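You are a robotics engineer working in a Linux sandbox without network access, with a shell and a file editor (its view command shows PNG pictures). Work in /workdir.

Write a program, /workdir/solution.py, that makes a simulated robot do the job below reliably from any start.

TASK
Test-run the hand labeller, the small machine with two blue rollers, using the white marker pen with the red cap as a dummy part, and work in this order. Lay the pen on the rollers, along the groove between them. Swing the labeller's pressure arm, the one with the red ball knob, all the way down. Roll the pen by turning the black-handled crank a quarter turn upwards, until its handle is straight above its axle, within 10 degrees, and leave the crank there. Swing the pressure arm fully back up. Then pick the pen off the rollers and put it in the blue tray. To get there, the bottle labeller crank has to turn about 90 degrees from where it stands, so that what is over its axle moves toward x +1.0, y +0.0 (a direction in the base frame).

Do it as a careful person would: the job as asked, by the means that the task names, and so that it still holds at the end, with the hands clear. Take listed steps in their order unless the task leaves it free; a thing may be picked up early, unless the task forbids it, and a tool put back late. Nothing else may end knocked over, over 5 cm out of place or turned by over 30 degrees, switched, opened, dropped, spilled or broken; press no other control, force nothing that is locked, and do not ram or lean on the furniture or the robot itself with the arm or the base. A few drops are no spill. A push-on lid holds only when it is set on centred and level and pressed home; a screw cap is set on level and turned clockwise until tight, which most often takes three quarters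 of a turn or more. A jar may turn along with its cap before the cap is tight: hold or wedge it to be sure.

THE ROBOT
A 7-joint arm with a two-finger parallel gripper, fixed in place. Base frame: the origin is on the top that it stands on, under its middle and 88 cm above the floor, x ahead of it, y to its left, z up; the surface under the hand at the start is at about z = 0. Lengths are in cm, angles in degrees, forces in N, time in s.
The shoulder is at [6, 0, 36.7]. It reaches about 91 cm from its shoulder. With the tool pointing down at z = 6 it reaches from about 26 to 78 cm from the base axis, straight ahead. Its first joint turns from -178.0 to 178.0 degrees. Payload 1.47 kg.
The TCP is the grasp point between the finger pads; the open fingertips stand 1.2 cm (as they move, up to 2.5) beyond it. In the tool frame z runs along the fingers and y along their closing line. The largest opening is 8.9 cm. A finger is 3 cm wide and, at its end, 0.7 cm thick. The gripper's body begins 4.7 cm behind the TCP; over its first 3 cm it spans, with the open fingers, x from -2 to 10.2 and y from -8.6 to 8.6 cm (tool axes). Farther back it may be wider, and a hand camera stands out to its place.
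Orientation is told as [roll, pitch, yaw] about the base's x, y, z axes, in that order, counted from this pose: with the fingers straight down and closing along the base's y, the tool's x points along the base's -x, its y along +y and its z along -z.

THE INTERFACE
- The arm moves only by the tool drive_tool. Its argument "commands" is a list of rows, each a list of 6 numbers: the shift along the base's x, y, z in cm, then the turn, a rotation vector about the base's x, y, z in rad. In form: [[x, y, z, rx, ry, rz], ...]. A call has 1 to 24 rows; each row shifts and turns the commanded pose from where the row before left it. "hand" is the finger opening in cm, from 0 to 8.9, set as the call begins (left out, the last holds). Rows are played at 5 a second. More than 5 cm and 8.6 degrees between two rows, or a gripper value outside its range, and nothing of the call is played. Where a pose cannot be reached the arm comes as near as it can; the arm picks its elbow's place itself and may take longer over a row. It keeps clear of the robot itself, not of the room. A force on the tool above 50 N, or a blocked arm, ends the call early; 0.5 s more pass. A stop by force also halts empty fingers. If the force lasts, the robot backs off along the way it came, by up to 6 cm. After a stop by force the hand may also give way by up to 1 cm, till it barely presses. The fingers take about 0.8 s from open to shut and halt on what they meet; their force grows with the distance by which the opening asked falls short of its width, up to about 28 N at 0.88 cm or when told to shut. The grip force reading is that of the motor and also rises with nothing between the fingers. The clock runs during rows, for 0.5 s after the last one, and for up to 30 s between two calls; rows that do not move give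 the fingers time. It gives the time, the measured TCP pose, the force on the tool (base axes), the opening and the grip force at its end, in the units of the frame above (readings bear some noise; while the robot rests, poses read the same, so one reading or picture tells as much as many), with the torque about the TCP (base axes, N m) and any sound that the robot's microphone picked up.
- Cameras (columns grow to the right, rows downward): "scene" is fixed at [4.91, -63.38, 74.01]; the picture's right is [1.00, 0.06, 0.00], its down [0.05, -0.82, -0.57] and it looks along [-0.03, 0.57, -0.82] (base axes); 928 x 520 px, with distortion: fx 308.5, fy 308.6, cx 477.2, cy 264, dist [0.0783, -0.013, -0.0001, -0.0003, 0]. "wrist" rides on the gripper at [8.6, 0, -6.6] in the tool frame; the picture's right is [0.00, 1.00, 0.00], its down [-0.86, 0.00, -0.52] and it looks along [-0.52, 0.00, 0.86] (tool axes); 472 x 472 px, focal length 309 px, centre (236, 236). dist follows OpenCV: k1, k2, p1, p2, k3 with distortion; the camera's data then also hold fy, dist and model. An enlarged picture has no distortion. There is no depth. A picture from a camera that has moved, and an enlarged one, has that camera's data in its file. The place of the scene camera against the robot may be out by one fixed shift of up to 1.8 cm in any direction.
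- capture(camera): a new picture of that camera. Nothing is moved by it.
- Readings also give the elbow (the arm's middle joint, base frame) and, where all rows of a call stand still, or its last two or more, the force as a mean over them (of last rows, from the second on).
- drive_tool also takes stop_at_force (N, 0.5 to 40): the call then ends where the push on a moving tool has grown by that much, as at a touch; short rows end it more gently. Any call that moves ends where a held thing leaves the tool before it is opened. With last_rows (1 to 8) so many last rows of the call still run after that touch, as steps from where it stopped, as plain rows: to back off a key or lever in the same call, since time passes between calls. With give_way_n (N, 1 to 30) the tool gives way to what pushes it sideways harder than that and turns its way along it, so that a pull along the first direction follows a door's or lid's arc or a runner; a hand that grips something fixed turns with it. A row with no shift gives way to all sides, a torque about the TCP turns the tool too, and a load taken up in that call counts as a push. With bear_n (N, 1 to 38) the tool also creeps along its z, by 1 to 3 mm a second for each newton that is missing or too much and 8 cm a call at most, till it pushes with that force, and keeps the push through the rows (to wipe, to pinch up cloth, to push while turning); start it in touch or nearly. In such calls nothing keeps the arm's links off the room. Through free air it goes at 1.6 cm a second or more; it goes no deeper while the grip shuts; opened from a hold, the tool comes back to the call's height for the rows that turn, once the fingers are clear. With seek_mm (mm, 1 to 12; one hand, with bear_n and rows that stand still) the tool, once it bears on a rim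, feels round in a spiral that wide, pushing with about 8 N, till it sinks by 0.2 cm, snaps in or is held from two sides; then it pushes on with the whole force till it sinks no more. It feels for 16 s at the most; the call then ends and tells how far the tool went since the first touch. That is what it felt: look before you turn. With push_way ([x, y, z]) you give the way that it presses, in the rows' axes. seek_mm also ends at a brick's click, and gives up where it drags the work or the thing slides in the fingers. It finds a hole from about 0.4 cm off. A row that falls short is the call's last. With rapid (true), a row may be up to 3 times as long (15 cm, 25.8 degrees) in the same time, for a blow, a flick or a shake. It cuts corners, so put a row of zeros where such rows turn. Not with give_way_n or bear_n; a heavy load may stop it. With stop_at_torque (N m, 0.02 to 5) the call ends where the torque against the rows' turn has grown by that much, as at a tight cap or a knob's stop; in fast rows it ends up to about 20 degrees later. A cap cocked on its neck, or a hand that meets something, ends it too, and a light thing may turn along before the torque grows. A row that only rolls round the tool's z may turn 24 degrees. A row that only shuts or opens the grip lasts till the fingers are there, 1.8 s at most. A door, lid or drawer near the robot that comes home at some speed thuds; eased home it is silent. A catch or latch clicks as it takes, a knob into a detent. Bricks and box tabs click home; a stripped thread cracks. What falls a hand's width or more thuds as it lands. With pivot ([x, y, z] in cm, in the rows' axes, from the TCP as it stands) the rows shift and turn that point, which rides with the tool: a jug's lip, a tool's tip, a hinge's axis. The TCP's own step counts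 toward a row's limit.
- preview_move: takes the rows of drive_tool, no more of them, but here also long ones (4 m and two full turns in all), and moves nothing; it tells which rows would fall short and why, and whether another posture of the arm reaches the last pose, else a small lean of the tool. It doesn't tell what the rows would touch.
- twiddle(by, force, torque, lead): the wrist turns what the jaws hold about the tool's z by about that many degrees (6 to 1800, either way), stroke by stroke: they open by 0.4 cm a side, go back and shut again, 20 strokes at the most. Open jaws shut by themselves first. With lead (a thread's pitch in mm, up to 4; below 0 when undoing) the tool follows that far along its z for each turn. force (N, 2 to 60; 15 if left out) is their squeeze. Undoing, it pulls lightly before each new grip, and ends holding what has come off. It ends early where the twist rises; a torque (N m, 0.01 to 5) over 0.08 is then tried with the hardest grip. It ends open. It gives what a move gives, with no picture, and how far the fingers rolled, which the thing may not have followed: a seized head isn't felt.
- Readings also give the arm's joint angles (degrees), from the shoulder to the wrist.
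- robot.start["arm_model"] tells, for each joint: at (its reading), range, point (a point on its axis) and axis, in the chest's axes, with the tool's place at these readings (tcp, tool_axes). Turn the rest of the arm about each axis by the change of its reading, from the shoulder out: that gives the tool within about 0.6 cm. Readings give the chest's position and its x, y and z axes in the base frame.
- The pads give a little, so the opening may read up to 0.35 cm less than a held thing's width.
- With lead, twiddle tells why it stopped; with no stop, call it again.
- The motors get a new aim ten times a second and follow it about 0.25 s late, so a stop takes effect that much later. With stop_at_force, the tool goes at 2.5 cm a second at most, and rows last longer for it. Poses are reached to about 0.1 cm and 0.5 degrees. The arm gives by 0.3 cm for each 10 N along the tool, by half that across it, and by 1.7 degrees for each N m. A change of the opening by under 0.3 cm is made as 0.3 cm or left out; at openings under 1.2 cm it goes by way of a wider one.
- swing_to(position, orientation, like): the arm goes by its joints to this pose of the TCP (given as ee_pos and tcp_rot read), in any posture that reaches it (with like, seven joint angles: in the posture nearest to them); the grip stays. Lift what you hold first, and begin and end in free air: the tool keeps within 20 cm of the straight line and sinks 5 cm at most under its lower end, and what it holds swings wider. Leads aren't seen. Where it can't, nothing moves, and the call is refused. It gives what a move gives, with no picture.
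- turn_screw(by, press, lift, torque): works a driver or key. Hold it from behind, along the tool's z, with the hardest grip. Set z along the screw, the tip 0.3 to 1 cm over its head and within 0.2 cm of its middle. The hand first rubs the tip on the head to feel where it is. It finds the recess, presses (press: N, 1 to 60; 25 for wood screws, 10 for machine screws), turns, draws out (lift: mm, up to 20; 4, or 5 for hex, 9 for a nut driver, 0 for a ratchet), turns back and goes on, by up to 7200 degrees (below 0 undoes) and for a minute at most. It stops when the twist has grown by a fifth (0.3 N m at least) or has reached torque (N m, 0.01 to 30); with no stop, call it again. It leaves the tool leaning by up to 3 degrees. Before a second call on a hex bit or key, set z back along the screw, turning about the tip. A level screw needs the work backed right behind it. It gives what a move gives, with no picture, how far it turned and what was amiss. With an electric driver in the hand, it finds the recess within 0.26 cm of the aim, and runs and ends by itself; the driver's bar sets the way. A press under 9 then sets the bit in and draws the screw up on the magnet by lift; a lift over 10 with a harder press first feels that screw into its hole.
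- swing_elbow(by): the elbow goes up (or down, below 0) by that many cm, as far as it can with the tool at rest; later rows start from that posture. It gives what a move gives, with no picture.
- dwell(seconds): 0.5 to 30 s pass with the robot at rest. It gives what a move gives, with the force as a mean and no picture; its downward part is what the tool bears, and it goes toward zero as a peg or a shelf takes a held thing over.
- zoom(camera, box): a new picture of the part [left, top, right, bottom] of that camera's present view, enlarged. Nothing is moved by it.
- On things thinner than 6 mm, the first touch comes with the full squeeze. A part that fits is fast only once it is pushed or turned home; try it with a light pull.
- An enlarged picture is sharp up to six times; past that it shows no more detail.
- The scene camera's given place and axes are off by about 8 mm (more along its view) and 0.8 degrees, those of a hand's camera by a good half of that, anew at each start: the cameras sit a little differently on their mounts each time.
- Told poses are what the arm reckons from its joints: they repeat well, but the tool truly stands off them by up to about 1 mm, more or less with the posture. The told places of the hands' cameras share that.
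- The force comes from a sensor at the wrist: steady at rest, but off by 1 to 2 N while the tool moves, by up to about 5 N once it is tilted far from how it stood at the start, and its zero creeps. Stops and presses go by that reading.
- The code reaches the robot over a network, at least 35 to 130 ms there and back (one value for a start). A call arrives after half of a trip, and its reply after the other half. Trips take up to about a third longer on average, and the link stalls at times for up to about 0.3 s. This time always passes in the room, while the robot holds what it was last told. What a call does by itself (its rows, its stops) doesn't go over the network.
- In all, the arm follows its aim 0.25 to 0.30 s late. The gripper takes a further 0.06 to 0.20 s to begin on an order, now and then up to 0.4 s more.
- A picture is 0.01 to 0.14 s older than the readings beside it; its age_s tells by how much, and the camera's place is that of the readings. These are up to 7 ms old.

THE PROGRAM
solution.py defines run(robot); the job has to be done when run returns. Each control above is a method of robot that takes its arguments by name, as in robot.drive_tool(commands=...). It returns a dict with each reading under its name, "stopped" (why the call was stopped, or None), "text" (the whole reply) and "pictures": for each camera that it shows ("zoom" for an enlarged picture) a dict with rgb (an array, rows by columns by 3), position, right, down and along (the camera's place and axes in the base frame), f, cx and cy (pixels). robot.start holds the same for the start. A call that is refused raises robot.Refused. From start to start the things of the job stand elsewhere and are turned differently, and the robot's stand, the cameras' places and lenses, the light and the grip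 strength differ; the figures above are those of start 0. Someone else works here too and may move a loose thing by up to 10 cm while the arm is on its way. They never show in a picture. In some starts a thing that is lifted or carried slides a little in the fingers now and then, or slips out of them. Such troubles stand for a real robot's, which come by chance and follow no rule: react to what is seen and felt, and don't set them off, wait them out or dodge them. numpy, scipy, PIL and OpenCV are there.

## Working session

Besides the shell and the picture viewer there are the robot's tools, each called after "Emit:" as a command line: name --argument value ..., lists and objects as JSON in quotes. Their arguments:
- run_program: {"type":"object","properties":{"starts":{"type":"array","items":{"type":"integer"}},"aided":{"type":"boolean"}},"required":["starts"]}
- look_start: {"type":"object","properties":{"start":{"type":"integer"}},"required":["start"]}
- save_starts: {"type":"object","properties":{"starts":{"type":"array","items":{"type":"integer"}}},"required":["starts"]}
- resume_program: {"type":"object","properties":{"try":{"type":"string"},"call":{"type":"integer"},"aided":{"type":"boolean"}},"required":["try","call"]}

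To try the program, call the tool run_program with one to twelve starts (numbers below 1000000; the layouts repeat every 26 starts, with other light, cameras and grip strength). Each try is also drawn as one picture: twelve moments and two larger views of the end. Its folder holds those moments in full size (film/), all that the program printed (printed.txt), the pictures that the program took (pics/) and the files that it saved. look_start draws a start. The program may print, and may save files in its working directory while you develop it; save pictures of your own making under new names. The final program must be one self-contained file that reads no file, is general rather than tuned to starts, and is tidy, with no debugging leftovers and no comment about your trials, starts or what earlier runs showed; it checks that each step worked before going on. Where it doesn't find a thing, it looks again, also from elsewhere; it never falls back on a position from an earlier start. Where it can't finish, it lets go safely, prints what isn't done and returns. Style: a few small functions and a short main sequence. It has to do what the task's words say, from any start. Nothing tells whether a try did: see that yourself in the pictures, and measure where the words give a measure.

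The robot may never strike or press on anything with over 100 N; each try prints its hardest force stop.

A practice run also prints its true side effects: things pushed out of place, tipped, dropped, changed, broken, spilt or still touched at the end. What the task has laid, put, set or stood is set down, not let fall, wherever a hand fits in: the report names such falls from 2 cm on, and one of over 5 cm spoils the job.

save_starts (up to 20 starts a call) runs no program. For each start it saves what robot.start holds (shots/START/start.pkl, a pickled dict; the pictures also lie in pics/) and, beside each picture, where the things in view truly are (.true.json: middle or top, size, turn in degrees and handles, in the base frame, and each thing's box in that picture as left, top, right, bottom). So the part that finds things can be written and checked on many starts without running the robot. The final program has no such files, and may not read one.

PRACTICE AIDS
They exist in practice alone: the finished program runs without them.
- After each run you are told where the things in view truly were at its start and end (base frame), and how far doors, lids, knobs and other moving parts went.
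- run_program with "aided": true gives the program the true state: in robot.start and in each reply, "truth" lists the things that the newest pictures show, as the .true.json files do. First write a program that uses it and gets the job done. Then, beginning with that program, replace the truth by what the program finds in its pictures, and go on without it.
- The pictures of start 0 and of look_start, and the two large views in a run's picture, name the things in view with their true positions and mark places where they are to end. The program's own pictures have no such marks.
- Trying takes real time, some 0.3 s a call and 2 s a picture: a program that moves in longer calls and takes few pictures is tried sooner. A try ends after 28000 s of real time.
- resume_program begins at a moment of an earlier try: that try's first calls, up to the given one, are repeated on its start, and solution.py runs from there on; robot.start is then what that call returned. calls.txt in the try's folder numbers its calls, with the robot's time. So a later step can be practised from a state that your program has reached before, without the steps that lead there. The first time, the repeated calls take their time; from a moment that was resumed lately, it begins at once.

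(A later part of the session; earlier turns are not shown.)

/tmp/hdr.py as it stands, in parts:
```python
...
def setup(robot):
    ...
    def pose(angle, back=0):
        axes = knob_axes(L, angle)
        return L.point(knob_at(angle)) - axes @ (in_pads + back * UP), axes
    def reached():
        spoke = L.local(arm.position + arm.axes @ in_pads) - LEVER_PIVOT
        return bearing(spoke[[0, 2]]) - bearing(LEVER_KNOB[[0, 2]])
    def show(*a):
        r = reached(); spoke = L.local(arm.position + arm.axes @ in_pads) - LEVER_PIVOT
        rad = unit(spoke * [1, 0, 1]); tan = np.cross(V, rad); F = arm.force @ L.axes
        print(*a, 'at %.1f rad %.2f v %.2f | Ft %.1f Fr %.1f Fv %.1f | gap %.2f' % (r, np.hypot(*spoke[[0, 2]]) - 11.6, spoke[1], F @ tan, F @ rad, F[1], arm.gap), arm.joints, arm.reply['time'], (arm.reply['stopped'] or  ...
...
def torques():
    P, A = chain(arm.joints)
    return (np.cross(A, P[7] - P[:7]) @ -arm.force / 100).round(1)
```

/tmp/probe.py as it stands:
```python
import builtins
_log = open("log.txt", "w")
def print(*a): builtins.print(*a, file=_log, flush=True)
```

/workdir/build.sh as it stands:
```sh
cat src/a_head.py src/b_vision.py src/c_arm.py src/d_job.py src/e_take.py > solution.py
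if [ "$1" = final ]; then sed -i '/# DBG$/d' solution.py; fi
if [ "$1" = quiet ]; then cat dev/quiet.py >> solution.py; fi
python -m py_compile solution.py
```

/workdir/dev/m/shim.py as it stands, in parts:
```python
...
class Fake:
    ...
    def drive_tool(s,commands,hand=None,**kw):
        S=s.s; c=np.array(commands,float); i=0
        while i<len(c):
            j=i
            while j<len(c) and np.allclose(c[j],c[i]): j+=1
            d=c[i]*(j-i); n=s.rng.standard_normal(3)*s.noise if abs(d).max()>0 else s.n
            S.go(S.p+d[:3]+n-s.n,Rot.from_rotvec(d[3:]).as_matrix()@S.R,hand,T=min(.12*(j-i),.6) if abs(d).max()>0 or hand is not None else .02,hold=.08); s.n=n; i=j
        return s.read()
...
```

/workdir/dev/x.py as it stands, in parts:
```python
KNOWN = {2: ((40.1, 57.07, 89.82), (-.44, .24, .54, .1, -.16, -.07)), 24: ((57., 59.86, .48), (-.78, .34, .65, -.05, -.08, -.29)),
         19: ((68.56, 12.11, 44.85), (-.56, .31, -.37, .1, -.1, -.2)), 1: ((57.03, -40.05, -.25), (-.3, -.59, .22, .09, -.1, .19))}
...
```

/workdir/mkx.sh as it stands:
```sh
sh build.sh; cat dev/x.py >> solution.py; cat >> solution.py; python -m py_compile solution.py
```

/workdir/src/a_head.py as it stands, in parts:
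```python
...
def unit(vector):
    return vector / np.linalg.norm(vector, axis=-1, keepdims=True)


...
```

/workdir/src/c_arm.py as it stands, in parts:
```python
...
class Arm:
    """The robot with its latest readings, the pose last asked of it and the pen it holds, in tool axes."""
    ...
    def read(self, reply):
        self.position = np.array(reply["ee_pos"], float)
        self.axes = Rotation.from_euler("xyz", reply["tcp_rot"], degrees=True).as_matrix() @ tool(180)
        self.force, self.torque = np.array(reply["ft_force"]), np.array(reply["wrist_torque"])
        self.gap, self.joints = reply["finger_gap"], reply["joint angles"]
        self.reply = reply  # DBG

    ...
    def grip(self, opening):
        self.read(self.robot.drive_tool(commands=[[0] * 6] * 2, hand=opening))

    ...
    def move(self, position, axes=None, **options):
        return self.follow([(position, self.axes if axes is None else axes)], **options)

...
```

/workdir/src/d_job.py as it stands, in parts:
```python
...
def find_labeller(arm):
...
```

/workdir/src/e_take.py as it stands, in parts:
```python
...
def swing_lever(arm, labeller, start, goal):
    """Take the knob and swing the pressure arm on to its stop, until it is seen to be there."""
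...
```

Emit:
run_program --starts '[50,76,102,128,71,97,123,149,42,68,94,120]'

```text
start 50: the program ran to its end; ended at 32 s after 15 calls; force stops 0; side effects: none; picture: runs/068_start50/film.png
truly, at the start (base frame, cm): marker pen middle [40.1, 56.5, 0.9], turned -172.0 degrees; bottle labeller rollers top [57.0, 60.0, 6.7], turned -90.0 degrees; bottle labeller pressure arm middle [64.2, 60.0, 20.6], turned to -0.0 degrees (shut 0.0, open 85.0); bottle labeller crank middle [54.0, 56.2, 6.0], turned to 90.0 degrees (shut 0.0, open 360.0); catch tray middle [4.7, 34.7, 2.5], turned 47.0 degrees; thickness gauge plunger middle [56.3, 1.0, 24.4], slid to 4.99 (shut 0.0, open 5.0); thickness gauge data key middle [54.2, 1.0, 15.3], slid to -0.0 (shut 0.0, open 0.3); syrup filler lever middle [67.9, 17.1, 26.6], turned to -0.0 degrees (shut 0.0, open 60.0); sample tablet middle [35.8, 7.0, 0.8], turned -90.0 degrees; sample tablet middle [38.0, 7.0, 0.8], turned -90.0 degrees; sample tablet middle [40.2, 7.0, 0.8], turned -90.0 degrees; sample dish middle [38.0, 7.0, 0.7], turned -90.0 degrees; record pad middle [22.5, 1.0, 0.5], turned -87.0 degrees; blister card middle [39.0, -9.0, 0.3], turned -89.0 degrees; rubber stamp middle [27.0, -12.0, 3.9], turned -90.0 degrees
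truly, at the end (base frame, cm): marker pen middle [40.1, 56.5, 0.9], turned -172.0 degrees; bottle labeller pressure arm middle [59.6, 60.0, 18.9], turned to 39.4 degrees (shut 0.0, open 85.0); bottle labeller crank middle [54.0, 56.2, 6.0], turned to 90.0 degrees (shut 0.0, open 360.0); catch tray middle [4.7, 34.7, 2.5], turned 47.0 degrees; bottle labeller idle roller middle [59.1, 60.0, 6.0], turned to 0.0 degrees (shut 0.0, open 360.0); label roll middle [71.5, 60.0, 5.0], turned 144.0 degrees; vial crimper lever middle [52.8, 82.6, 30.0], turned to -0.0 degrees (shut 0.0, open 70.0); vial crimper ram middle [54.5, 89.0, 16.6], slid to -0.0 (shut 0.0, open 4.5); bottle cap middle [28.0, 70.0, 9.3], turned -61.0 degrees; desiccant canister middle [36.0, 74.6, 1.0], turned 16.0 degrees; desiccant canister middle [36.1, 79.1, 1.0], turned -162.0 degrees; pill bottle middle [28.0, 70.0, 4.9], turned -61.0 degrees; desiccant canister middle [35.8, 83.5, 1.0], turned -107.0 degrees; syrup filler lever middle [67.9, 17.1, 26.6], turned to -0.0 degrees (shut 0.0, open 60.0); pill bottle middle [20.0, 61.0, 4.9], turned -40.0 degrees
truly, parts that move: bottle labeller pressure arm turns from 0 (shut) to 85 (open) degrees: -0 at the start, -0 to 39.4 on the way, 39.4 at the end; bottle labeller crank turns from 0 (shut) to 360 (open) degrees: 90 at the start, 90 to 90 on the way, 90 at the end; thickness gauge plunger slides from 0 (shut) to 50 (open) mm: 49.9 at the start, 49.9 to 49.9 on the way, 49.9 at the end; thickness gauge data key slides from 0 (shut) to 3 (open) mm: -0 at the start, -0 to -0 on the way, -0 at the end; syrup filler lever turns from 0 (shut) to 60 (open) degrees: -0 at the start, -0 to -0 on the way, -0 at the end; bottle labeller idle roller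 turns from 0 (shut) to 360 (open) degrees: 0 at the start, 0 to 0 on the way, 0 at the end; vial crimper lever turns from 0 (shut) to 70 (open) degrees: -0 at the start, -0 to -0 on the way, -0 at the end; vial crimper ram slides from 0 (shut) to 45 (open) mm: -0 at the start, -0 to -0 on the way, -0 at the end

start 76: the program ran to its end; ended at 28 s after 13 calls; force stops 0; side effects: none; picture: runs/068_start76/film.png
truly, at the start (base frame, cm): marker pen middle [40.1, 56.5, 0.9], turned -172.0 degrees; bottle labeller rollers top [57.0, 60.0, 6.7], turned -90.0 degrees; bottle labeller pressure arm middle [64.2, 60.0, 20.6], turned to -0.0 degrees (shut 0.0, open 85.0); bottle labeller crank middle [54.0, 56.2, 6.0], turned to 90.0 degrees (shut 0.0, open 360.0); catch tray middle [4.7, 34.7, 2.5], turned 47.0 degrees
truly, at the end (base frame, cm): marker pen middle [40.1, 56.5, 0.9], turned -172.0 degrees; bottle labeller rollers top [57.0, 60.0, 6.7], turned -90.0 degrees; bottle labeller pressure arm middle [60.1, 60.0, 19.3], turned to 34.6 degrees (shut 0.0, open 85.0); bottle labeller crank middle [54.0, 56.2, 6.0], turned to 90.0 degrees (shut 0.0, open 360.0); catch tray middle [4.7, 34.7, 2.5], turned 47.0 degrees; bottle labeller idle roller middle [59.1, 60.0, 6.0], turned to 0.0 degrees (shut 0.0, open 360.0); label roll middle [71.5, 60.0, 5.0], turned 144.0 degrees; bottle cap middle [28.0, 70.0, 9.3], turned -61.0 degrees; pill bottle middle [28.0, 70.0, 4.9], turned -61.0 degrees; syrup filler lever middle [67.9, 17.1, 26.6], turned to -0.0 degrees (shut 0.0, open 60.0)
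truly, parts that move: bottle labeller pressure arm turns from 0 (shut) to 85 (open) degrees: -0 at the start, -0 to 34.6 on the way, 34.6 at the end; bottle labeller crank turns from 0 (shut) to 360 (open) degrees: 90 at the start, 90 to 90 on the way, 90 at the end; bottle labeller idle roller turns from 0 (shut) to 360 (open) degrees: 0 at the start, 0 to 0 on the way, 0 at the end; syrup filler stroke dial turns from 0 (shut) to 180 (open) degrees: 90 at the start, 90 to 90 on the way, 90 at the end; syrup filler lever turns from 0 (shut) to 60 (open) degrees: -0 at the start, -0 to -0 on the way, -0 at the end

start 102: the program ran to its end; ended at 30 s after 15 calls; force stops 0; side effects: none; picture: runs/068_start102/film.png
truly, at the start (base frame, cm): marker pen middle [40.1, 56.5, 0.9], turned -172.0 degrees; bottle labeller rollers top [57.0, 60.0, 6.7], turned -90.0 degrees; bottle labeller pressure arm middle [64.2, 60.0, 20.6], turned to -0.0 degrees (shut 0.0, open 85.0); bottle labeller crank middle [54.0, 56.2, 6.0], turned to 90.0 degrees (shut 0.0, open 360.0); catch tray middle [4.7, 34.7, 2.5], turned 48.0 degrees
truly, at the end (base frame, cm): marker pen middle [40.1, 56.5, 0.9], turned -172.0 degrees; bottle labeller pressure arm middle [60.0, 60.0, 19.3], turned to 35.3 degrees (shut 0.0, open 85.0); bottle labeller crank middle [54.0, 56.2, 6.0], turned to 90.0 degrees (shut 0.0, open 360.0); catch tray middle [4.7, 34.7, 2.5], turned 48.0 degrees; bottle labeller idle roller middle [59.1, 60.0, 6.0], turned to 0.0 degrees (shut 0.0, open 360.0); label roll middle [71.5, 60.0, 5.0], turned 144.0 degrees; bottle cap middle [28.0, 70.0, 9.3], turned -61.0 degrees; desiccant canister middle [36.0, 74.6, 1.0], turned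 16.0 degrees; pill bottle middle [28.0, 70.0, 4.9], turned -61.0 degrees; syrup filler lever middle [67.9, 17.1, 26.6], turned to -0.0 degrees (shut 0.0, open 60.0)
truly, parts that move: bottle labeller pressure arm turns from 0 (shut) to 85 (open) degrees: -0 at the start, -0 to 35.3 on the way, 35.3 at the end; bottle labeller crank turns from 0 (shut) to 360 (open) degrees: 90 at the start, 90 to 90 on the way, 90 at the end; bottle labeller idle roller turns from 0 (shut) to 360 (open) degrees: 0 at the start, 0 to 0 on the way, 0 at the end; syrup filler stroke dial turns from 0 (shut) to 180 (open) degrees: 90 at the start, 90 to 90 on the way, 90 at the end; syrup filler lever turns from 0 (shut) to 60 (open) degrees: -0 at the start, -0 to -0 on the way, -0 at the end

start 128: the program ran to its end; ended at 32 s after 16 calls; force stops 0; side effects: none; picture: runs/068_start128/film.png
truly, at the start (base frame, cm): marker pen middle [40.1, 56.5, 0.9], turned -172.0 degrees; bottle labeller rollers top [57.0, 60.0, 6.7], turned -90.0 degrees; bottle labeller pressure arm middle [64.2, 60.0, 20.6], turned to -0.0 degrees (shut 0.0, open 85.0); bottle labeller crank middle [54.0, 56.2, 6.0], turned to 90.0 degrees (shut 0.0, open 360.0); catch tray middle [4.7, 34.7, 2.5], turned 47.0 degrees; pill bottle middle [20.0, 61.0, 4.9], turned -40.0 degrees
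truly, at the end (base frame, cm): marker pen middle [40.1, 56.5, 0.9], turned -172.0 degrees; bottle labeller rollers top [57.0, 60.0, 6.7], turned -90.0 degrees; bottle labeller pressure arm middle [59.7, 60.0, 18.9], turned to 39.3 degrees (shut 0.0, open 85.0); bottle labeller crank middle [54.0, 56.2, 6.0], turned to 90.0 degrees (shut 0.0, open 360.0); catch tray middle [4.7, 34.7, 2.5], turned 47.0 degrees; bottle labeller idle roller middle [59.1, 60.0, 6.0], turned to 0.0 degrees (shut 0.0, open 360.0); label roll middle [71.5, 60.0, 5.0], turned 144.0 degrees; bottle cap middle [28.0, 70.0, 9.3], turned -61.0 degrees; desiccant canister middle [36.0, 74.6, 1.0], turned 16.0 degrees; pill bottle middle [28.0, 70.0, 4.9], turned -61.0 degrees; syrup filler lever middle [67.9, 17.1, 26.6], turned to -0.0 degrees (shut 0.0, open 60.0); pill bottle middle [20.0, 61.0, 4.9], turned -40.0 degrees
truly, parts that move: bottle labeller pressure arm turns from 0 (shut) to 85 (open) degrees: -0 at the start, -0 to 39.3 on the way, 39.3 at the end; bottle labeller crank turns from 0 (shut) to 360 (open) degrees: 90 at the start, 90 to 90 on the way, 90 at the end; bottle labeller idle roller turns from 0 (shut) to 360 (open) degrees: 0 at the start, 0 to 0 on the way, 0 at the end; vial crimper lever turns from 0 (shut) to 70 (open) degrees: -0 at the start, -0 to -0 on the way, -0 at the end; vial crimper ram slides from 0 (shut) to 45 (open) mm: -0 at the start, -0 to -0 on the way, -0 at the end; syrup filler stroke dial turns from 0 (shut) to 180 (open) degrees: 90 at the start, 90 to 90 on the way, 90 at the end; syrup filler lever turns from 0 (shut) to 60 (open) degrees: -0 at the start, -0 to -0 on the way, -0 at the end

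start 71: the program ran to its end; ended at 28 s after 13 calls; force stops 0; side effects: none; picture: runs/068_start71/film.png
truly, at the start (base frame, cm): marker pen middle [55.8, -4.1, 0.9], turned 111.0 degrees; bottle labeller rollers top [68.6, 12.0, 6.7], turned -45.0 degrees; bottle labeller pressure arm middle [73.7, 17.1, 20.6], turned to -0.0 degrees (shut 0.0, open 85.0); bottle labeller crank middle [69.1, 7.3, 6.0], turned to 90.0 degrees (shut 0.0, open 360.0); catch tray middle [45.5, -48.4, 2.5], turned -104.0 degrees; vial crimper lever middle [49.6, 25.0, 30.0], turned to -0.0 degrees (shut 0.0, open 70.0); bottle cap middle [41.0, -1.4, 9.3], turned -16.0 degrees; bottle cap middle [29.0, -0.7, 9.3], turned -160.0 degrees; pill bottle middle [41.0, -1.4, 4.9], turned -16.0 degrees; vial crimper ram middle [46.3, 30.8, 16.6], slid to -0.0 (shut 0.0, open 4.5); pill bottle middle [29.0, -0.7, 4.9], turned -160.0 degrees; pill bottle middle [41.7, -13.4, 4.9], turned 5.0 degrees
truly, at the end (base frame, cm): marker pen middle [55.8, -4.1, 0.9], turned 111.0 degrees; bottle labeller rollers top [68.6, 12.0, 6.7], turned -45.0 degrees; bottle labeller pressure arm middle [70.3, 13.8, 18.8], turned to 41.2 degrees (shut 0.0, open 85.0); bottle labeller crank middle [69.1, 7.3, 6.0], turned to 90.0 degrees (shut 0.0, open 360.0); catch tray middle [45.5, -48.4, 2.5], turned -104.0 degrees; bottle labeller idle roller middle [70.1, 13.5, 6.0], turned to 0.0 degrees (shut 0.0, open 360.0); label roll middle [78.8, 22.3, 5.0], turned -171.0 degrees; vial crimper lever middle [49.6, 25.0, 30.0], turned to -0.0 degrees (shut 0.0, open 70.0); vial crimper ram middle [46.3, 30.8, 16.6], slid to -0.0 (shut 0.0, open 4.5); syrup filler stroke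 dial middle [97.2, 2.6, 9.0], turned to 90.0 degrees (shut 0.0, open 180.0); bottle cap middle [41.0, -1.4, 9.3], turned -16.0 degrees; desiccant canister middle [43.5, 7.5, 1.0], turned 61.0 degrees; desiccant canister middle [40.3, 10.8, 1.0], turned -117.0 degrees; pill bottle middle [41.0, -1.4, 4.9], turned -16.0 degrees; desiccant canister middle [37.0, 13.7, 1.0], turned -62.0 degrees; syrup filler lever middle [106.6, -10.6, 26.6], turned to -0.0 degrees (shut 0.0, open 60.0)
truly, parts that move: bottle labeller pressure arm turns from 0 (shut) to 85 (open) degrees: -0 at the start, -0 to 41.2 on the way, 41.2 at the end; bottle labeller crank turns from 0 (shut) to 360 (open) degrees: 90 at the start, 90 to 90 on the way, 90 at the end; vial crimper lever turns from 0 (shut) to 70 (open) degrees: -0 at the start, -0 to -0 on the way, -0 at the end; vial crimper ram slides from 0 (shut) to 45 (open) mm: -0 at the start, -0 to -0 on the way, -0 at the end; bottle labeller idle roller turns from 0 (shut) to 360 (open) degrees: 0 at the start, 0 to 0 on the way, 0 at the end; syrup filler stroke dial turns from 0 (shut) to 180 (open) degrees: 90 at the start, 90 to 90 on the way, 90 at the end; syrup filler lever turns from 0 (shut) to 60 (open) degrees: -0 at the start, -0 to -0 on the way, -0 at the end

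start 97: the program ran to its end; ended at 36 s after 15 calls; force stops 0; side effects: none; picture: runs/068_start97/film.png
truly, at the start (base frame, cm): marker pen middle [55.8, -4.1, 0.9], turned 111.0 degrees; bottle labeller rollers top [68.6, 12.0, 6.7], turned -45.0 degrees; bottle labeller pressure arm middle [73.7, 17.1, 20.6], turned to -0.0 degrees (shut 0.0, open 85.0); bottle labeller crank middle [69.1, 7.3, 6.0], turned to 90.0 degrees (shut 0.0, open 360.0); catch tray middle [45.5, -48.4, 2.5], turned -104.0 degrees; vial crimper lever middle [49.6, 25.0, 30.0], turned to -0.0 degrees (shut 0.0, open 70.0); vial crimper ram middle [46.3, 30.8, 16.6], slid to -0.0 (shut 0.0, open 4.5); bottle cap middle [41.0, -1.4, 9.3], turned -16.0 degrees; bottle cap middle [29.0, -0.7, 9.3], turned -160.0 degrees; pill bottle middle [41.0, -1.4, 4.9], turned -16.0 degrees; pill bottle middle [29.0, -0.7, 4.9], turned -160.0 degrees; desiccant canister middle [37.0, 13.7, 1.0], turned -62.0 degrees; desiccant canister middle [40.3, 10.8, 1.0], turned -117.0 degrees; uncrimped vial middle [22.7, 15.9, 3.2], turned -114.0 degrees; desiccant canister middle [43.5, 7.5, 1.0], turned 61.0 degrees; uncrimped vial middle [17.9, 11.4, 3.2], turned -121.0 degrees
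truly, at the end (base frame, cm): marker pen middle [55.8, -4.1, 0.9], turned 111.0 degrees; bottle labeller rollers top [68.6, 12.0, 6.7], turned -45.0 degrees; bottle labeller pressure arm middle [70.5, 14.0, 19.0], turned to 38.5 degrees (shut 0.0, open 85.0); bottle labeller crank middle [69.1, 7.3, 6.0], turned to 90.0 degrees (shut 0.0, open 360.0); catch tray middle [45.5, -48.4, 2.5], turned -104.0 degrees; bottle labeller idle roller middle [70.1, 13.5, 6.0], turned to 0.0 degrees (shut 0.0, open 360.0); label roll middle [78.8, 22.3, 5.0], turned -171.0 degrees; vial crimper lever middle [49.6, 25.0, 30.0], turned to -0.0 degrees (shut 0.0, open 70.0); vial crimper ram middle [46.3, 30.8, 16.6], slid to -0.0 (shut 0.0, open 4.5); syrup filler stroke dial middle [97.2, 2.6, 9.0], turned to 90.0 degrees (shut 0.0, open 180.0); bottle cap middle [41.0, -1.4, 9.3], turned -16.0 degrees; desiccant canister middle [40.3, 10.8, 1.0], turned -117.0 degrees; pill bottle middle [41.0, -1.4, 4.9], turned -16.0 degrees; desiccant canister middle [37.0, 13.7, 1.0], turned -62.0 degrees; syrup filler lever middle [106.6, -10.6, 26.6], turned to -0.0 degrees (shut 0.0, open 60.0)
truly, parts that move: bottle labeller pressure arm turns from 0 (shut) to 85 (open) degrees: -0 at the start, -0 to 38.5 on the way, 38.5 at the end; bottle labeller crank turns from 0 (shut) to 360 (open) degrees: 90 at the start, 90 to 90 on the way, 90 at the end; vial crimper lever turns from 0 (shut) to 70 (open) degrees: -0 at the start, -0 to -0 on the way, -0 at the end; vial crimper ram slides from 0 (shut) to 45 (open) mm: -0 at the start, -0 to -0 on the way, -0 at the end; bottle labeller idle roller turns from 0 (shut) to 360 (open) degrees: 0 at the start, 0 to 0 on the way, 0 at the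 end; syrup filler stroke dial turns from 0 (shut) to 180 (open) degrees: 90 at the start, 90 to 90 on the way, 90 at the end; syrup filler lever turns from 0 (shut) to 60 (open) degrees: -0 at the start, -0 to -0 on the way, -0 at the end

start 123: the program ran to its end; ended at 37 s after 15 calls; force stops 0; side effects: none; picture: runs/068_start123/film.png
truly, at the start (base frame, cm): marker pen middle [55.8, -4.1, 0.9], turned 111.0 degrees; bottle labeller rollers top [68.6, 12.0, 6.7], turned -45.0 degrees; bottle labeller pressure arm middle [73.7, 17.1, 20.6], turned to -0.0 degrees (shut 0.0, open 85.0); bottle labeller crank middle [69.1, 7.3, 6.0], turned to 90.0 degrees (shut 0.0, open 360.0); catch tray middle [45.5, -48.4, 2.5], turned -104.0 degrees; vial crimper lever middle [49.6, 25.0, 30.0], turned to -0.0 degrees (shut 0.0, open 70.0); vial crimper ram middle [46.3, 30.8, 16.6], slid to -0.0 (shut 0.0, open 4.5); bottle cap middle [41.0, -1.4, 9.3], turned -16.0 degrees; bottle cap middle [29.0, -0.7, 9.3], turned -160.0 degrees; desiccant canister middle [37.0, 13.7, 1.0], turned -62.0 degrees; desiccant canister middle [40.3, 10.8, 1.0], turned -117.0 degrees; pill bottle middle [41.0, -1.4, 4.9], turned -16.0 degrees; pill bottle middle [29.0, -0.7, 4.9], turned -160.0 degrees; uncrimped vial middle [22.7, 15.9, 3.2], turned -114.0 degrees; desiccant canister middle [43.5, 7.5, 1.0], turned 61.0 degrees; uncrimped vial middle [17.9, 11.4, 3.2], turned -121.0 degrees
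truly, at the end (base frame, cm): marker pen middle [55.8, -4.1, 0.9], turned 111.0 degrees; bottle labeller rollers top [68.6, 12.0, 6.7], turned -45.0 degrees; bottle labeller pressure arm middle [70.7, 14.2, 19.2], turned to 35.6 degrees (shut 0.0, open 85.0); bottle labeller crank middle [69.1, 7.3, 6.0], turned to 90.0 degrees (shut 0.0, open 360.0); catch tray middle [45.5, -48.4, 2.5], turned -104.0 degrees; bottle labeller idle roller middle [70.1, 13.5, 6.0], turned to 0.0 degrees (shut 0.0, open 360.0); label roll middle [78.8, 22.3, 5.0], turned -171.0 degrees; vial crimper lever middle [49.6, 25.0, 30.0], turned to -0.0 degrees (shut 0.0, open 70.0); vial crimper ram middle [46.3, 30.8, 16.6], slid to -0.0 (shut 0.0, open 4.5); syrup filler stroke dial middle [97.2, 2.6, 9.0], turned to 90.0 degrees (shut 0.0, open 180.0); bottle cap middle [41.0, -1.4, 9.3], turned -16.0 degrees; desiccant canister middle [40.3, 10.8, 1.0], turned -117.0 degrees; pill bottle middle [41.0, -1.4, 4.9], turned -16.0 degrees; desiccant canister middle [37.0, 13.7, 1.0], turned -62.0 degrees; syrup filler lever middle [106.6, -10.6, 26.6], turned to -0.0 degrees (shut 0.0, open 60.0)
truly, parts that move: bottle labeller pressure arm turns from 0 (shut) to 85 (open) degrees: -0 at the start, -0 to 35.6 on the way, 35.6 at the end; bottle labeller crank turns from 0 (shut) to 360 (open) degrees: 90 at the start, 90 to 90 on the way, 90 at the end; vial crimper lever turns from 0 (shut) to 70 (open) degrees: -0 at the start, -0 to -0 on the way, -0 at the end; vial crimper ram slides from 0 (shut) to 45 (open) mm: -0 at the start, -0 to -0 on the way, -0 at the end; bottle labeller idle roller turns from 0 (shut) to 360 (open) degrees: 0 at the start, 0 to 0 on the way, 0 at the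 end; syrup filler stroke dial turns from 0 (shut) to 180 (open) degrees: 90 at the start, 90 to 90 on the way, 90 at the end; syrup filler lever turns from 0 (shut) to 60 (open) degrees: -0 at the start, -0 to -0 on the way, -0 at the end

start 149: the program ran to its end; ended at 39 s after 16 calls; force stops 0; side effects: none; picture: runs/068_start149/film.png
truly, at the start (base frame, cm): marker pen middle [55.8, -4.1, 0.9], turned 111.0 degrees; bottle labeller rollers top [68.6, 12.0, 6.7], turned -45.0 degrees; bottle labeller pressure arm middle [73.7, 17.1, 20.6], turned to -0.0 degrees (shut 0.0, open 85.0); bottle labeller crank middle [69.1, 7.3, 6.0], turned to 90.0 degrees (shut 0.0, open 360.0); catch tray middle [45.5, -48.4, 2.5], turned -104.0 degrees; vial crimper lever middle [49.6, 25.0, 30.0], turned to -0.0 degrees (shut 0.0, open 70.0); vial crimper ram middle [46.3, 30.8, 16.6], slid to -0.0 (shut 0.0, open 4.5)
truly, at the end (base frame, cm): marker pen middle [55.8, -4.1, 0.9], turned 111.0 degrees; bottle labeller rollers top [68.6, 12.0, 6.7], turned -45.0 degrees; bottle labeller pressure arm middle [70.5, 14.0, 19.0], turned to 38.0 degrees (shut 0.0, open 85.0); bottle labeller crank middle [69.1, 7.3, 6.0], turned to 90.0 degrees (shut 0.0, open 360.0); catch tray middle [45.5, -48.4, 2.5], turned -104.0 degrees; bottle labeller idle roller middle [70.1, 13.5, 6.0], turned to 0.0 degrees (shut 0.0, open 360.0); label roll middle [78.8, 22.3, 5.0], turned -171.0 degrees; vial crimper lever middle [49.6, 25.0, 30.0], turned to -0.0 degrees (shut 0.0, open 70.0); vial crimper ram middle [46.3, 30.8, 16.6], slid to -0.0 (shut 0.0, open 4.5); syrup filler stroke dial middle [97.2, 2.6, 9.0], turned to 90.0 degrees (shut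 0.0, open 180.0); bottle cap middle [41.0, -1.4, 9.3], turned -16.0 degrees; desiccant canister middle [40.3, 10.8, 1.0], turned -117.0 degrees; pill bottle middle [41.0, -1.4, 4.9], turned -16.0 degrees; desiccant canister middle [37.0, 13.7, 1.0], turned -62.0 degrees; syrup filler lever middle [106.6, -10.6, 26.6], turned to -0.0 degrees (shut 0.0, open 60.0)
truly, parts that move: bottle labeller pressure arm turns from 0 (shut) to 85 (open) degrees: -0 at the start, -0 to 38 on the way, 38 at the end; bottle labeller crank turns from 0 (shut) to 360 (open) degrees: 90 at the start, 90 to 90 on the way, 90 at the end; vial crimper lever turns from 0 (shut) to 70 (open) degrees: -0 at the start, -0 to -0 on the way, -0 at the end; vial crimper ram slides from 0 (shut) to 45 (open) mm: -0 at the start, -0 to -0 on the way, -0 at the end; bottle labeller idle roller turns from 0 (shut) to 360 (open) degrees: 0 at the start, 0 to 0 on the way, 0 at the end; syrup filler stroke dial turns from 0 (shut) to 180 (open) degrees: 90 at the start, 90 to 90 on the way, 90 at the end; syrup filler lever turns from 0 (shut) to 60 (open) degrees: -0 at the start, -0 to -0 on the way, -0 at the end

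start 42: the program ran to its end; ended at 41 s after 17 calls; force stops 0; side effects: none; picture: runs/068_start42/film.png
truly, at the start (base frame, cm): marker pen middle [63.4, 15.4, 0.9], turned 27.0 degrees; bottle labeller rollers top [82.7, 2.1, 6.7], turned -135.0 degrees; bottle labeller pressure arm middle [87.8, -3.0, 20.6], turned to -0.0 degrees (shut 0.0, open 85.0); bottle labeller crank middle [77.9, 1.6, 6.0], turned to 90.0 degrees (shut 0.0, open 360.0); catch tray middle [28.4, 12.9, 2.5], turned 166.0 degrees; thickness gauge plunger middle [40.5, -39.1, 24.4], slid to 4.99 (shut 0.0, open 5.0); thickness gauge data key middle [39.1, -37.6, 15.3], slid to -0.0 (shut 0.0, open 0.3); syrup filler lever middle [60.1, -35.9, 26.6], turned to -0.0 degrees (shut 0.0, open 60.0); sample tablet middle [33.4, -23.5, 0.8], turned -135.0 degrees; sample tablet middle [31.8, -21.9, 0.8], turned -135.0 degrees; sample dish middle [31.8, -21.9, 0.7], turned -135.0 degrees; sample tablet middle [30.3, -20.4, 0.8], turned -135.0 degrees; blister card middle [21.2, -33.9, 0.3], turned -134.0 degrees; deblistering machine crank middle [24.9, -65.7, 13.2], turned to 0.0 degrees (shut 0.0, open 360.0); blister card middle [17.0, -38.2, 0.3], turned -135.0 degrees; syrup filler stroke dial middle [73.2, -26.5, 9.0], turned to 90.0 degrees (shut 0.0, open 180.0)
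truly, at the end (base frame, cm): marker pen middle [63.4, 15.4, 0.9], turned 27.0 degrees; bottle labeller rollers top [82.7, 2.1, 6.7], turned -135.0 degrees; bottle labeller pressure arm middle [84.8, 0.1, 19.2], turned to 36.2 degrees (shut 0.0, open 85.0); bottle labeller crank middle [77.9, 1.6, 6.0], turned to 90.0 degrees (shut 0.0, open 360.0); catch tray middle [28.4, 12.9, 2.5], turned 166.0 degrees; bottle labeller idle roller middle [84.2, 0.7, 6.0], turned to 0.0 degrees (shut 0.0, open 360.0); label roll middle [93.0, -8.1, 5.0], turned 99.0 degrees; vial crimper lever middle [95.7, 21.1, 30.0], turned to -0.0 degrees (shut 0.0, open 70.0); vial crimper ram middle [101.5, 24.4, 16.6], slid to -0.0 (shut 0.0, open 4.5); syrup filler stroke dial middle [73.2, -26.5, 9.0], turned to 90.0 degrees (shut 0.0, open 180.0); bottle cap middle [69.3, 29.7, 9.3], turned -106.0 degrees; desiccant canister middle [78.2, 27.3, 1.0], turned -29.0 degrees; desiccant canister middle [81.4, 30.5, 1.0], turned 153.0 degrees; pill bottle middle [69.3, 29.7, 4.9], turned -106.0 degrees; desiccant canister middle [84.4, 33.7, 1.0], turned -152.0 degrees; syrup filler lever middle [60.1, -35.9, 26.6], turned to -0.0 degrees (shut 0.0, open 60.0)
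truly, parts that move: bottle labeller pressure arm turns from 0 (shut) to 85 (open) degrees: -0 at the start, -0 to 36.2 on the way, 36.2 at the end; bottle labeller crank turns from 0 (shut) to 360 (open) degrees: 90 at the start, 90 to 90 on the way, 90 at the end; thickness gauge plunger slides from 0 (shut) to 50 (open) mm: 49.9 at the start, 49.9 to 49.9 on the way, 49.9 at the end; thickness gauge data key slides from 0 (shut) to 3 (open) mm: -0 at the start, -0 to -0 on the way, -0 at the end; syrup filler lever turns from 0 (shut) to 60 (open) degrees: -0 at the start, -0 to -0 on the way, -0 at the end; deblistering machine crank turns from 0 (shut) to 360 (open) degrees: 0 at the start, 0 to 0 on the way, 0 at the end; syrup filler stroke dial turns from 0 (shut) to 180 (open) degrees: 90 at the start, 90 to 90 on the way, 90 at the end; vial crimper lever turns from 0 (shut) to 70 (open) degrees: -0 at the start, -0 to -0 on the way, -0 at the end

start 68: the program ran to its end; ended at 39 s after 17 calls; force stops 0; side effects: none; picture: runs/068_start68/film.png
truly, at the start (base frame, cm): marker pen middle [63.4, 15.4, 0.9], turned 27.0 degrees; bottle labeller rollers top [82.7, 2.1, 6.7], turned -135.0 degrees; bottle labeller pressure arm middle [87.8, -3.0, 20.6], turned to -0.0 degrees (shut 0.0, open 85.0); bottle labeller crank middle [77.9, 1.6, 6.0], turned to 90.0 degrees (shut 0.0, open 360.0); catch tray middle [28.4, 12.9, 2.5], turned 166.0 degrees; thickness gauge plunger middle [40.5, -39.1, 24.4], slid to 4.99 (shut 0.0, open 5.0); syrup filler lever middle [60.1, -35.9, 26.6], turned to -0.0 degrees (shut 0.0, open 60.0); thickness gauge data key middle [39.1, -37.6, 15.3], slid to -0.0 (shut 0.0, open 0.3);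 sample tablet middle [33.4, -23.5, 0.8], turned -135.0 degrees; sample tablet middle [31.8, -21.9, 0.8], turned -135.0 degrees; sample tablet middle [30.3, -20.4, 0.8], turned -135.0 degrees; sample dish middle [31.8, -21.9, 0.7], turned -135.0 degrees; syrup filler stroke dial middle [73.2, -26.5, 9.0], turned to 90.0 degrees (shut 0.0, open 180.0)
truly, at the end (base frame, cm): marker pen middle [63.4, 15.4, 0.9], turned 27.0 degrees; bottle labeller rollers top [82.7, 2.1, 6.7], turned -135.0 degrees; bottle labeller pressure arm middle [85.1, -0.2, 19.4], turned to 32.9 degrees (shut 0.0, open 85.0); bottle labeller crank middle [77.9, 1.6, 6.0], turned to 90.0 degrees (shut 0.0, open 360.0); catch tray middle [28.4, 12.9, 2.5], turned 166.0 degrees; bottle labeller idle roller middle [84.2, 0.7, 6.0], turned to 0.0 degrees (shut 0.0, open 360.0); label roll middle [93.0, -8.1, 5.0], turned 99.0 degrees; vial crimper lever middle [95.7, 21.1, 30.0], turned to -0.0 degrees (shut 0.0, open 70.0); vial crimper ram middle [101.5, 24.4, 16.6], slid to -0.0 (shut 0.0, open 4.5); syrup filler stroke dial middle [73.2, -26.5, 9.0], turned to 90.0 degrees (shut 0.0, open 180.0); bottle cap middle [69.3, 29.7, 9.3], turned -106.0 degrees; desiccant canister middle [78.2, 27.3, 1.0], turned -29.0 degrees; desiccant canister middle [81.4, 30.5, 1.0], turned 153.0 degrees; pill bottle middle [69.3, 29.7, 4.9], turned -106.0 degrees; desiccant canister middle [84.4, 33.7, 1.0], turned -152.0 degrees; syrup filler lever middle [60.1, -35.9, 26.6], turned to -0.0 degrees (shut 0.0, open 60.0)
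truly, parts that move: bottle labeller pressure arm turns from 0 (shut) to 85 (open) degrees: -0 at the start, -0 to 32.9 on the way, 32.9 at the end; bottle labeller crank turns from 0 (shut) to 360 (open) degrees: 90 at the start, 90 to 90 on the way, 90 at the end; thickness gauge plunger slides from 0 (shut) to 50 (open) mm: 49.9 at the start, 49.9 to 49.9 on the way, 49.9 at the end; syrup filler lever turns from 0 (shut) to 60 (open) degrees: -0 at the start, -0 to -0 on the way, -0 at the end; thickness gauge data key slides from 0 (shut) to 3 (open) mm: -0 at the start, -0 to -0 on the way, -0 at the end; syrup filler stroke dial turns from 0 (shut) to 180 (open) degrees: 90 at the start, 90 to 90 on the way, 90 at the end; bottle labeller idle roller turns from 0 (shut) to 360 (open) degrees: 0 at the start, 0 to 0 on the way, 0 at the end; vial crimper lever turns from 0 (shut) to 70 (open) degrees: -0 at the start, -0 to -0 on the way, -0 at the end

start 94: the program ran to its end; ended at 31 s after 14 calls; force stops 0; side effects: none; picture: runs/068_start94/film.png
truly, at the start (base frame, cm): marker pen middle [63.4, 15.4, 0.9], turned 27.0 degrees; bottle labeller rollers top [82.7, 2.1, 6.7], turned -135.0 degrees; bottle labeller pressure arm middle [87.8, -3.0, 20.6], turned to -0.0 degrees (shut 0.0, open 85.0); bottle labeller crank middle [77.9, 1.6, 6.0], turned to 90.0 degrees (shut 0.0, open 360.0); catch tray middle [28.4, 12.9, 2.5], turned 166.0 degrees
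truly, at the end (base frame, cm): marker pen middle [63.4, 15.4, 0.9], turned 27.0 degrees; bottle labeller rollers top [82.7, 2.1, 6.7], turned -135.0 degrees; bottle labeller pressure arm middle [84.8, 0.1, 19.2], turned to 36.4 degrees (shut 0.0, open 85.0); bottle labeller crank middle [77.9, 1.6, 6.0], turned to 90.0 degrees (shut 0.0, open 360.0); catch tray middle [28.4, 12.9, 2.5], turned 166.0 degrees; bottle labeller idle roller middle [84.2, 0.7, 6.0], turned to 0.0 degrees (shut 0.0, open 360.0); label roll middle [93.0, -8.1, 5.0], turned 99.0 degrees; vial crimper lever middle [95.7, 21.1, 30.0], turned to -0.0 degrees (shut 0.0, open 70.0); vial crimper ram middle [101.5, 24.4, 16.6], slid to -0.0 (shut 0.0, open 4.5); syrup filler stroke dial middle [73.2, -26.5, 9.0], turned to 90.0 degrees (shut 0.0, open 180.0); bottle cap middle [69.3, 29.7, 9.3], turned -106.0 degrees; desiccant canister middle [81.4, 30.5, 1.0], turned 153.0 degrees; pill bottle middle [69.3, 29.7, 4.9], turned -106.0 degrees; desiccant canister middle [84.4, 33.7, 1.0], turned -152.0 degrees; syrup filler lever middle [60.1, -35.9, 26.6], turned to -0.0 degrees (shut 0.0, open 60.0)
truly, parts that move: bottle labeller pressure arm turns from 0 (shut) to 85 (open) degrees: -0 at the start, -0 to 36.4 on the way, 36.4 at the end; bottle labeller crank turns from 0 (shut) to 360 (open) degrees: 90 at the start, 90 to 90 on the way, 90 at the end; vial crimper lever turns from 0 (shut) to 70 (open) degrees: -0 at the start, -0 to -0 on the way, -0 at the end; bottle labeller idle roller turns from 0 (shut) to 360 (open) degrees: 0 at the start, 0 to 0 on the way, 0 at the end; vial crimper ram slides from 0 (shut) to 45 (open) mm: -0 at the start, -0 to -0 on the way, -0 at the end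; syrup filler stroke dial turns from 0 (shut) to 180 (open) degrees: 90 at the start, 90 to 90 on the way, 90 at the end; syrup filler lever turns from 0 (shut) to 60 (open) degrees: -0 at the start, -0 to -0 on the way, -0 at the end

start 120: the program ran to its end; ended at 31 s after 15 calls; force stops 0; side effects: none; picture: runs/068_start120/film.png
truly, at the start (base frame, cm): marker pen middle [63.4, 15.4, 0.9], turned 27.0 degrees; bottle labeller rollers top [82.7, 2.1, 6.7], turned -135.0 degrees; bottle labeller pressure arm middle [87.8, -3.0, 20.6], turned to -0.0 degrees (shut 0.0, open 85.0); bottle labeller crank middle [77.9, 1.6, 6.0], turned to 90.0 degrees (shut 0.0, open 360.0); catch tray middle [28.4, 12.9, 2.5], turned 166.0 degrees; pill bottle middle [57.3, 29.0, 4.9], turned -85.0 degrees; bottle cap middle [69.3, 29.7, 9.3], turned -106.0 degrees
truly, at the end (base frame, cm): marker pen middle [63.4, 15.4, 0.9], turned 27.0 degrees; bottle labeller rollers top [82.7, 2.1, 6.7], turned -135.0 degrees; bottle labeller pressure arm middle [84.9, 0.0, 19.2], turned to 35.6 degrees (shut 0.0, open 85.0); bottle labeller crank middle [77.9, 1.6, 6.0], turned to 90.0 degrees (shut 0.0, open 360.0); catch tray middle [28.4, 12.9, 2.5], turned 166.0 degrees; bottle labeller idle roller middle [84.2, 0.7, 6.0], turned to 0.0 degrees (shut 0.0, open 360.0); label roll middle [93.0, -8.1, 5.0], turned 99.0 degrees; vial crimper lever middle [95.7, 21.1, 30.0], turned to -0.0 degrees (shut 0.0, open 70.0); vial crimper ram middle [101.5, 24.4, 16.6], slid to -0.0 (shut 0.0, open 4.5); bottle cap middle [69.3, 29.7, 9.3], turned -106.0 degrees; desiccant canister middle [78.2, 27.3, 1.0], turned -29.0 degrees; desiccant canister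 middle [81.4, 30.5, 1.0], turned 153.0 degrees; pill bottle middle [69.3, 29.7, 4.9], turned -106.0 degrees; desiccant canister middle [84.4, 33.7, 1.0], turned -152.0 degrees; syrup filler lever middle [60.1, -35.9, 26.6], turned to -0.0 degrees (shut 0.0, open 60.0)
truly, parts that move: bottle labeller pressure arm turns from 0 (shut) to 85 (open) degrees: -0 at the start, -0 to 35.6 on the way, 35.6 at the end; bottle labeller crank turns from 0 (shut) to 360 (open) degrees: 90 at the start, 90 to 90 on the way, 90 at the end; vial crimper lever turns from 0 (shut) to 70 (open) degrees: -0 at the start, -0 to -0 on the way, -0 at the end; bottle labeller idle roller turns from 0 (shut) to 360 (open) degrees: 0 at the start, 0 to 0 on the way, 0 at the end; vial crimper ram slides from 0 (shut) to 45 (open) mm: -0 at the start, -0 to -0 on the way, -0 at the end; syrup filler stroke dial turns from 0 (shut) to 180 (open) degrees: 90 at the start, 90 to 90 on the way, 90 at the end; syrup filler lever turns from 0 (shut) to 60 (open) degrees: -0 at the start, -0 to -0 on the way, -0 at the end
```

```bash
cd /workdir && grep -H FRICTION runs/068_*/log.txt
```

```text
runs/068_start102/log.txt:FRICTION 21.7 [57. 60.  0.] 0 27.7
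runs/068_start120/log.txt:FRICTION 15.9 [83.  2.  0.] 315 23.9
runs/068_start123/log.txt:FRICTION 24.8 [69. 12.  0.] 45 27.8
runs/068_start128/log.txt:FRICTION 10.0 [57. 60.  0.] 0 23.2
runs/068_start149/log.txt:FRICTION 15.7 [69. 12.  0.] 45 28.5
runs/068_start42/log.txt:FRICTION 15.6 [83.  2.  0.] 315 27.7
runs/068_start50/log.txt:FRICTION 8.0 [57. 60.  0.] 0 25.0
runs/068_start68/log.txt:FRICTION 19.4 [83.  2.  0.] 315 22.1
runs/068_start71/log.txt:FRICTION 9.9 [69. 12.  0.] 45 27.4
runs/068_start76/log.txt:FRICTION 18.5 [57. 60.  0.] 0 23.0
runs/068_start94/log.txt:FRICTION 16.8 [83.  2.  0.] 315 28.0
runs/068_start97/log.txt:FRICTION 14.3 [69. 12.  0.] 45 28.0
```

```bash
cd /workdir && (cat /tmp/hdr.py; cat <<E
def run(robot):
    a0 = Arm(robot); L0 = find_labeller(a0)
    swing_lever(a0, L0, 0, 85)
    KNOWN[0] = ((*L0.origin[:2], L0.yaw), a0.mount)
    setup(robot)
    print('@@', np.round([*L0.origin[:2], L0.yaw], 2).tolist(), a0.mount.round(2).tolist(), arm.reply['time'], pose(0)[1][:, 2].round(2))
    arm.move(*pose(85, 8)); arm.move(*pose(85), step=1.5); arm.grip(0)
    for i in range(5):
        a = reached()
        if a < 40: break
        way = unit(pose(a - 8)[0] - pose(a)[0])
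        twist = Rotation.from_matrix(pose(a - 8)[1] @ arm.axes.T).as_rotvec()
        r = robot.drive_tool(commands=[[0, 0, 0, *(twist / 4)]] * 4, bear_n=36, push_way=way.tolist())
        arm.read(r)
        show('@@', torques()[[0, 1, 2, 3]])
E
cat /tmp/probe.py) | sh mkx.sh
```

```text
(no output)
```

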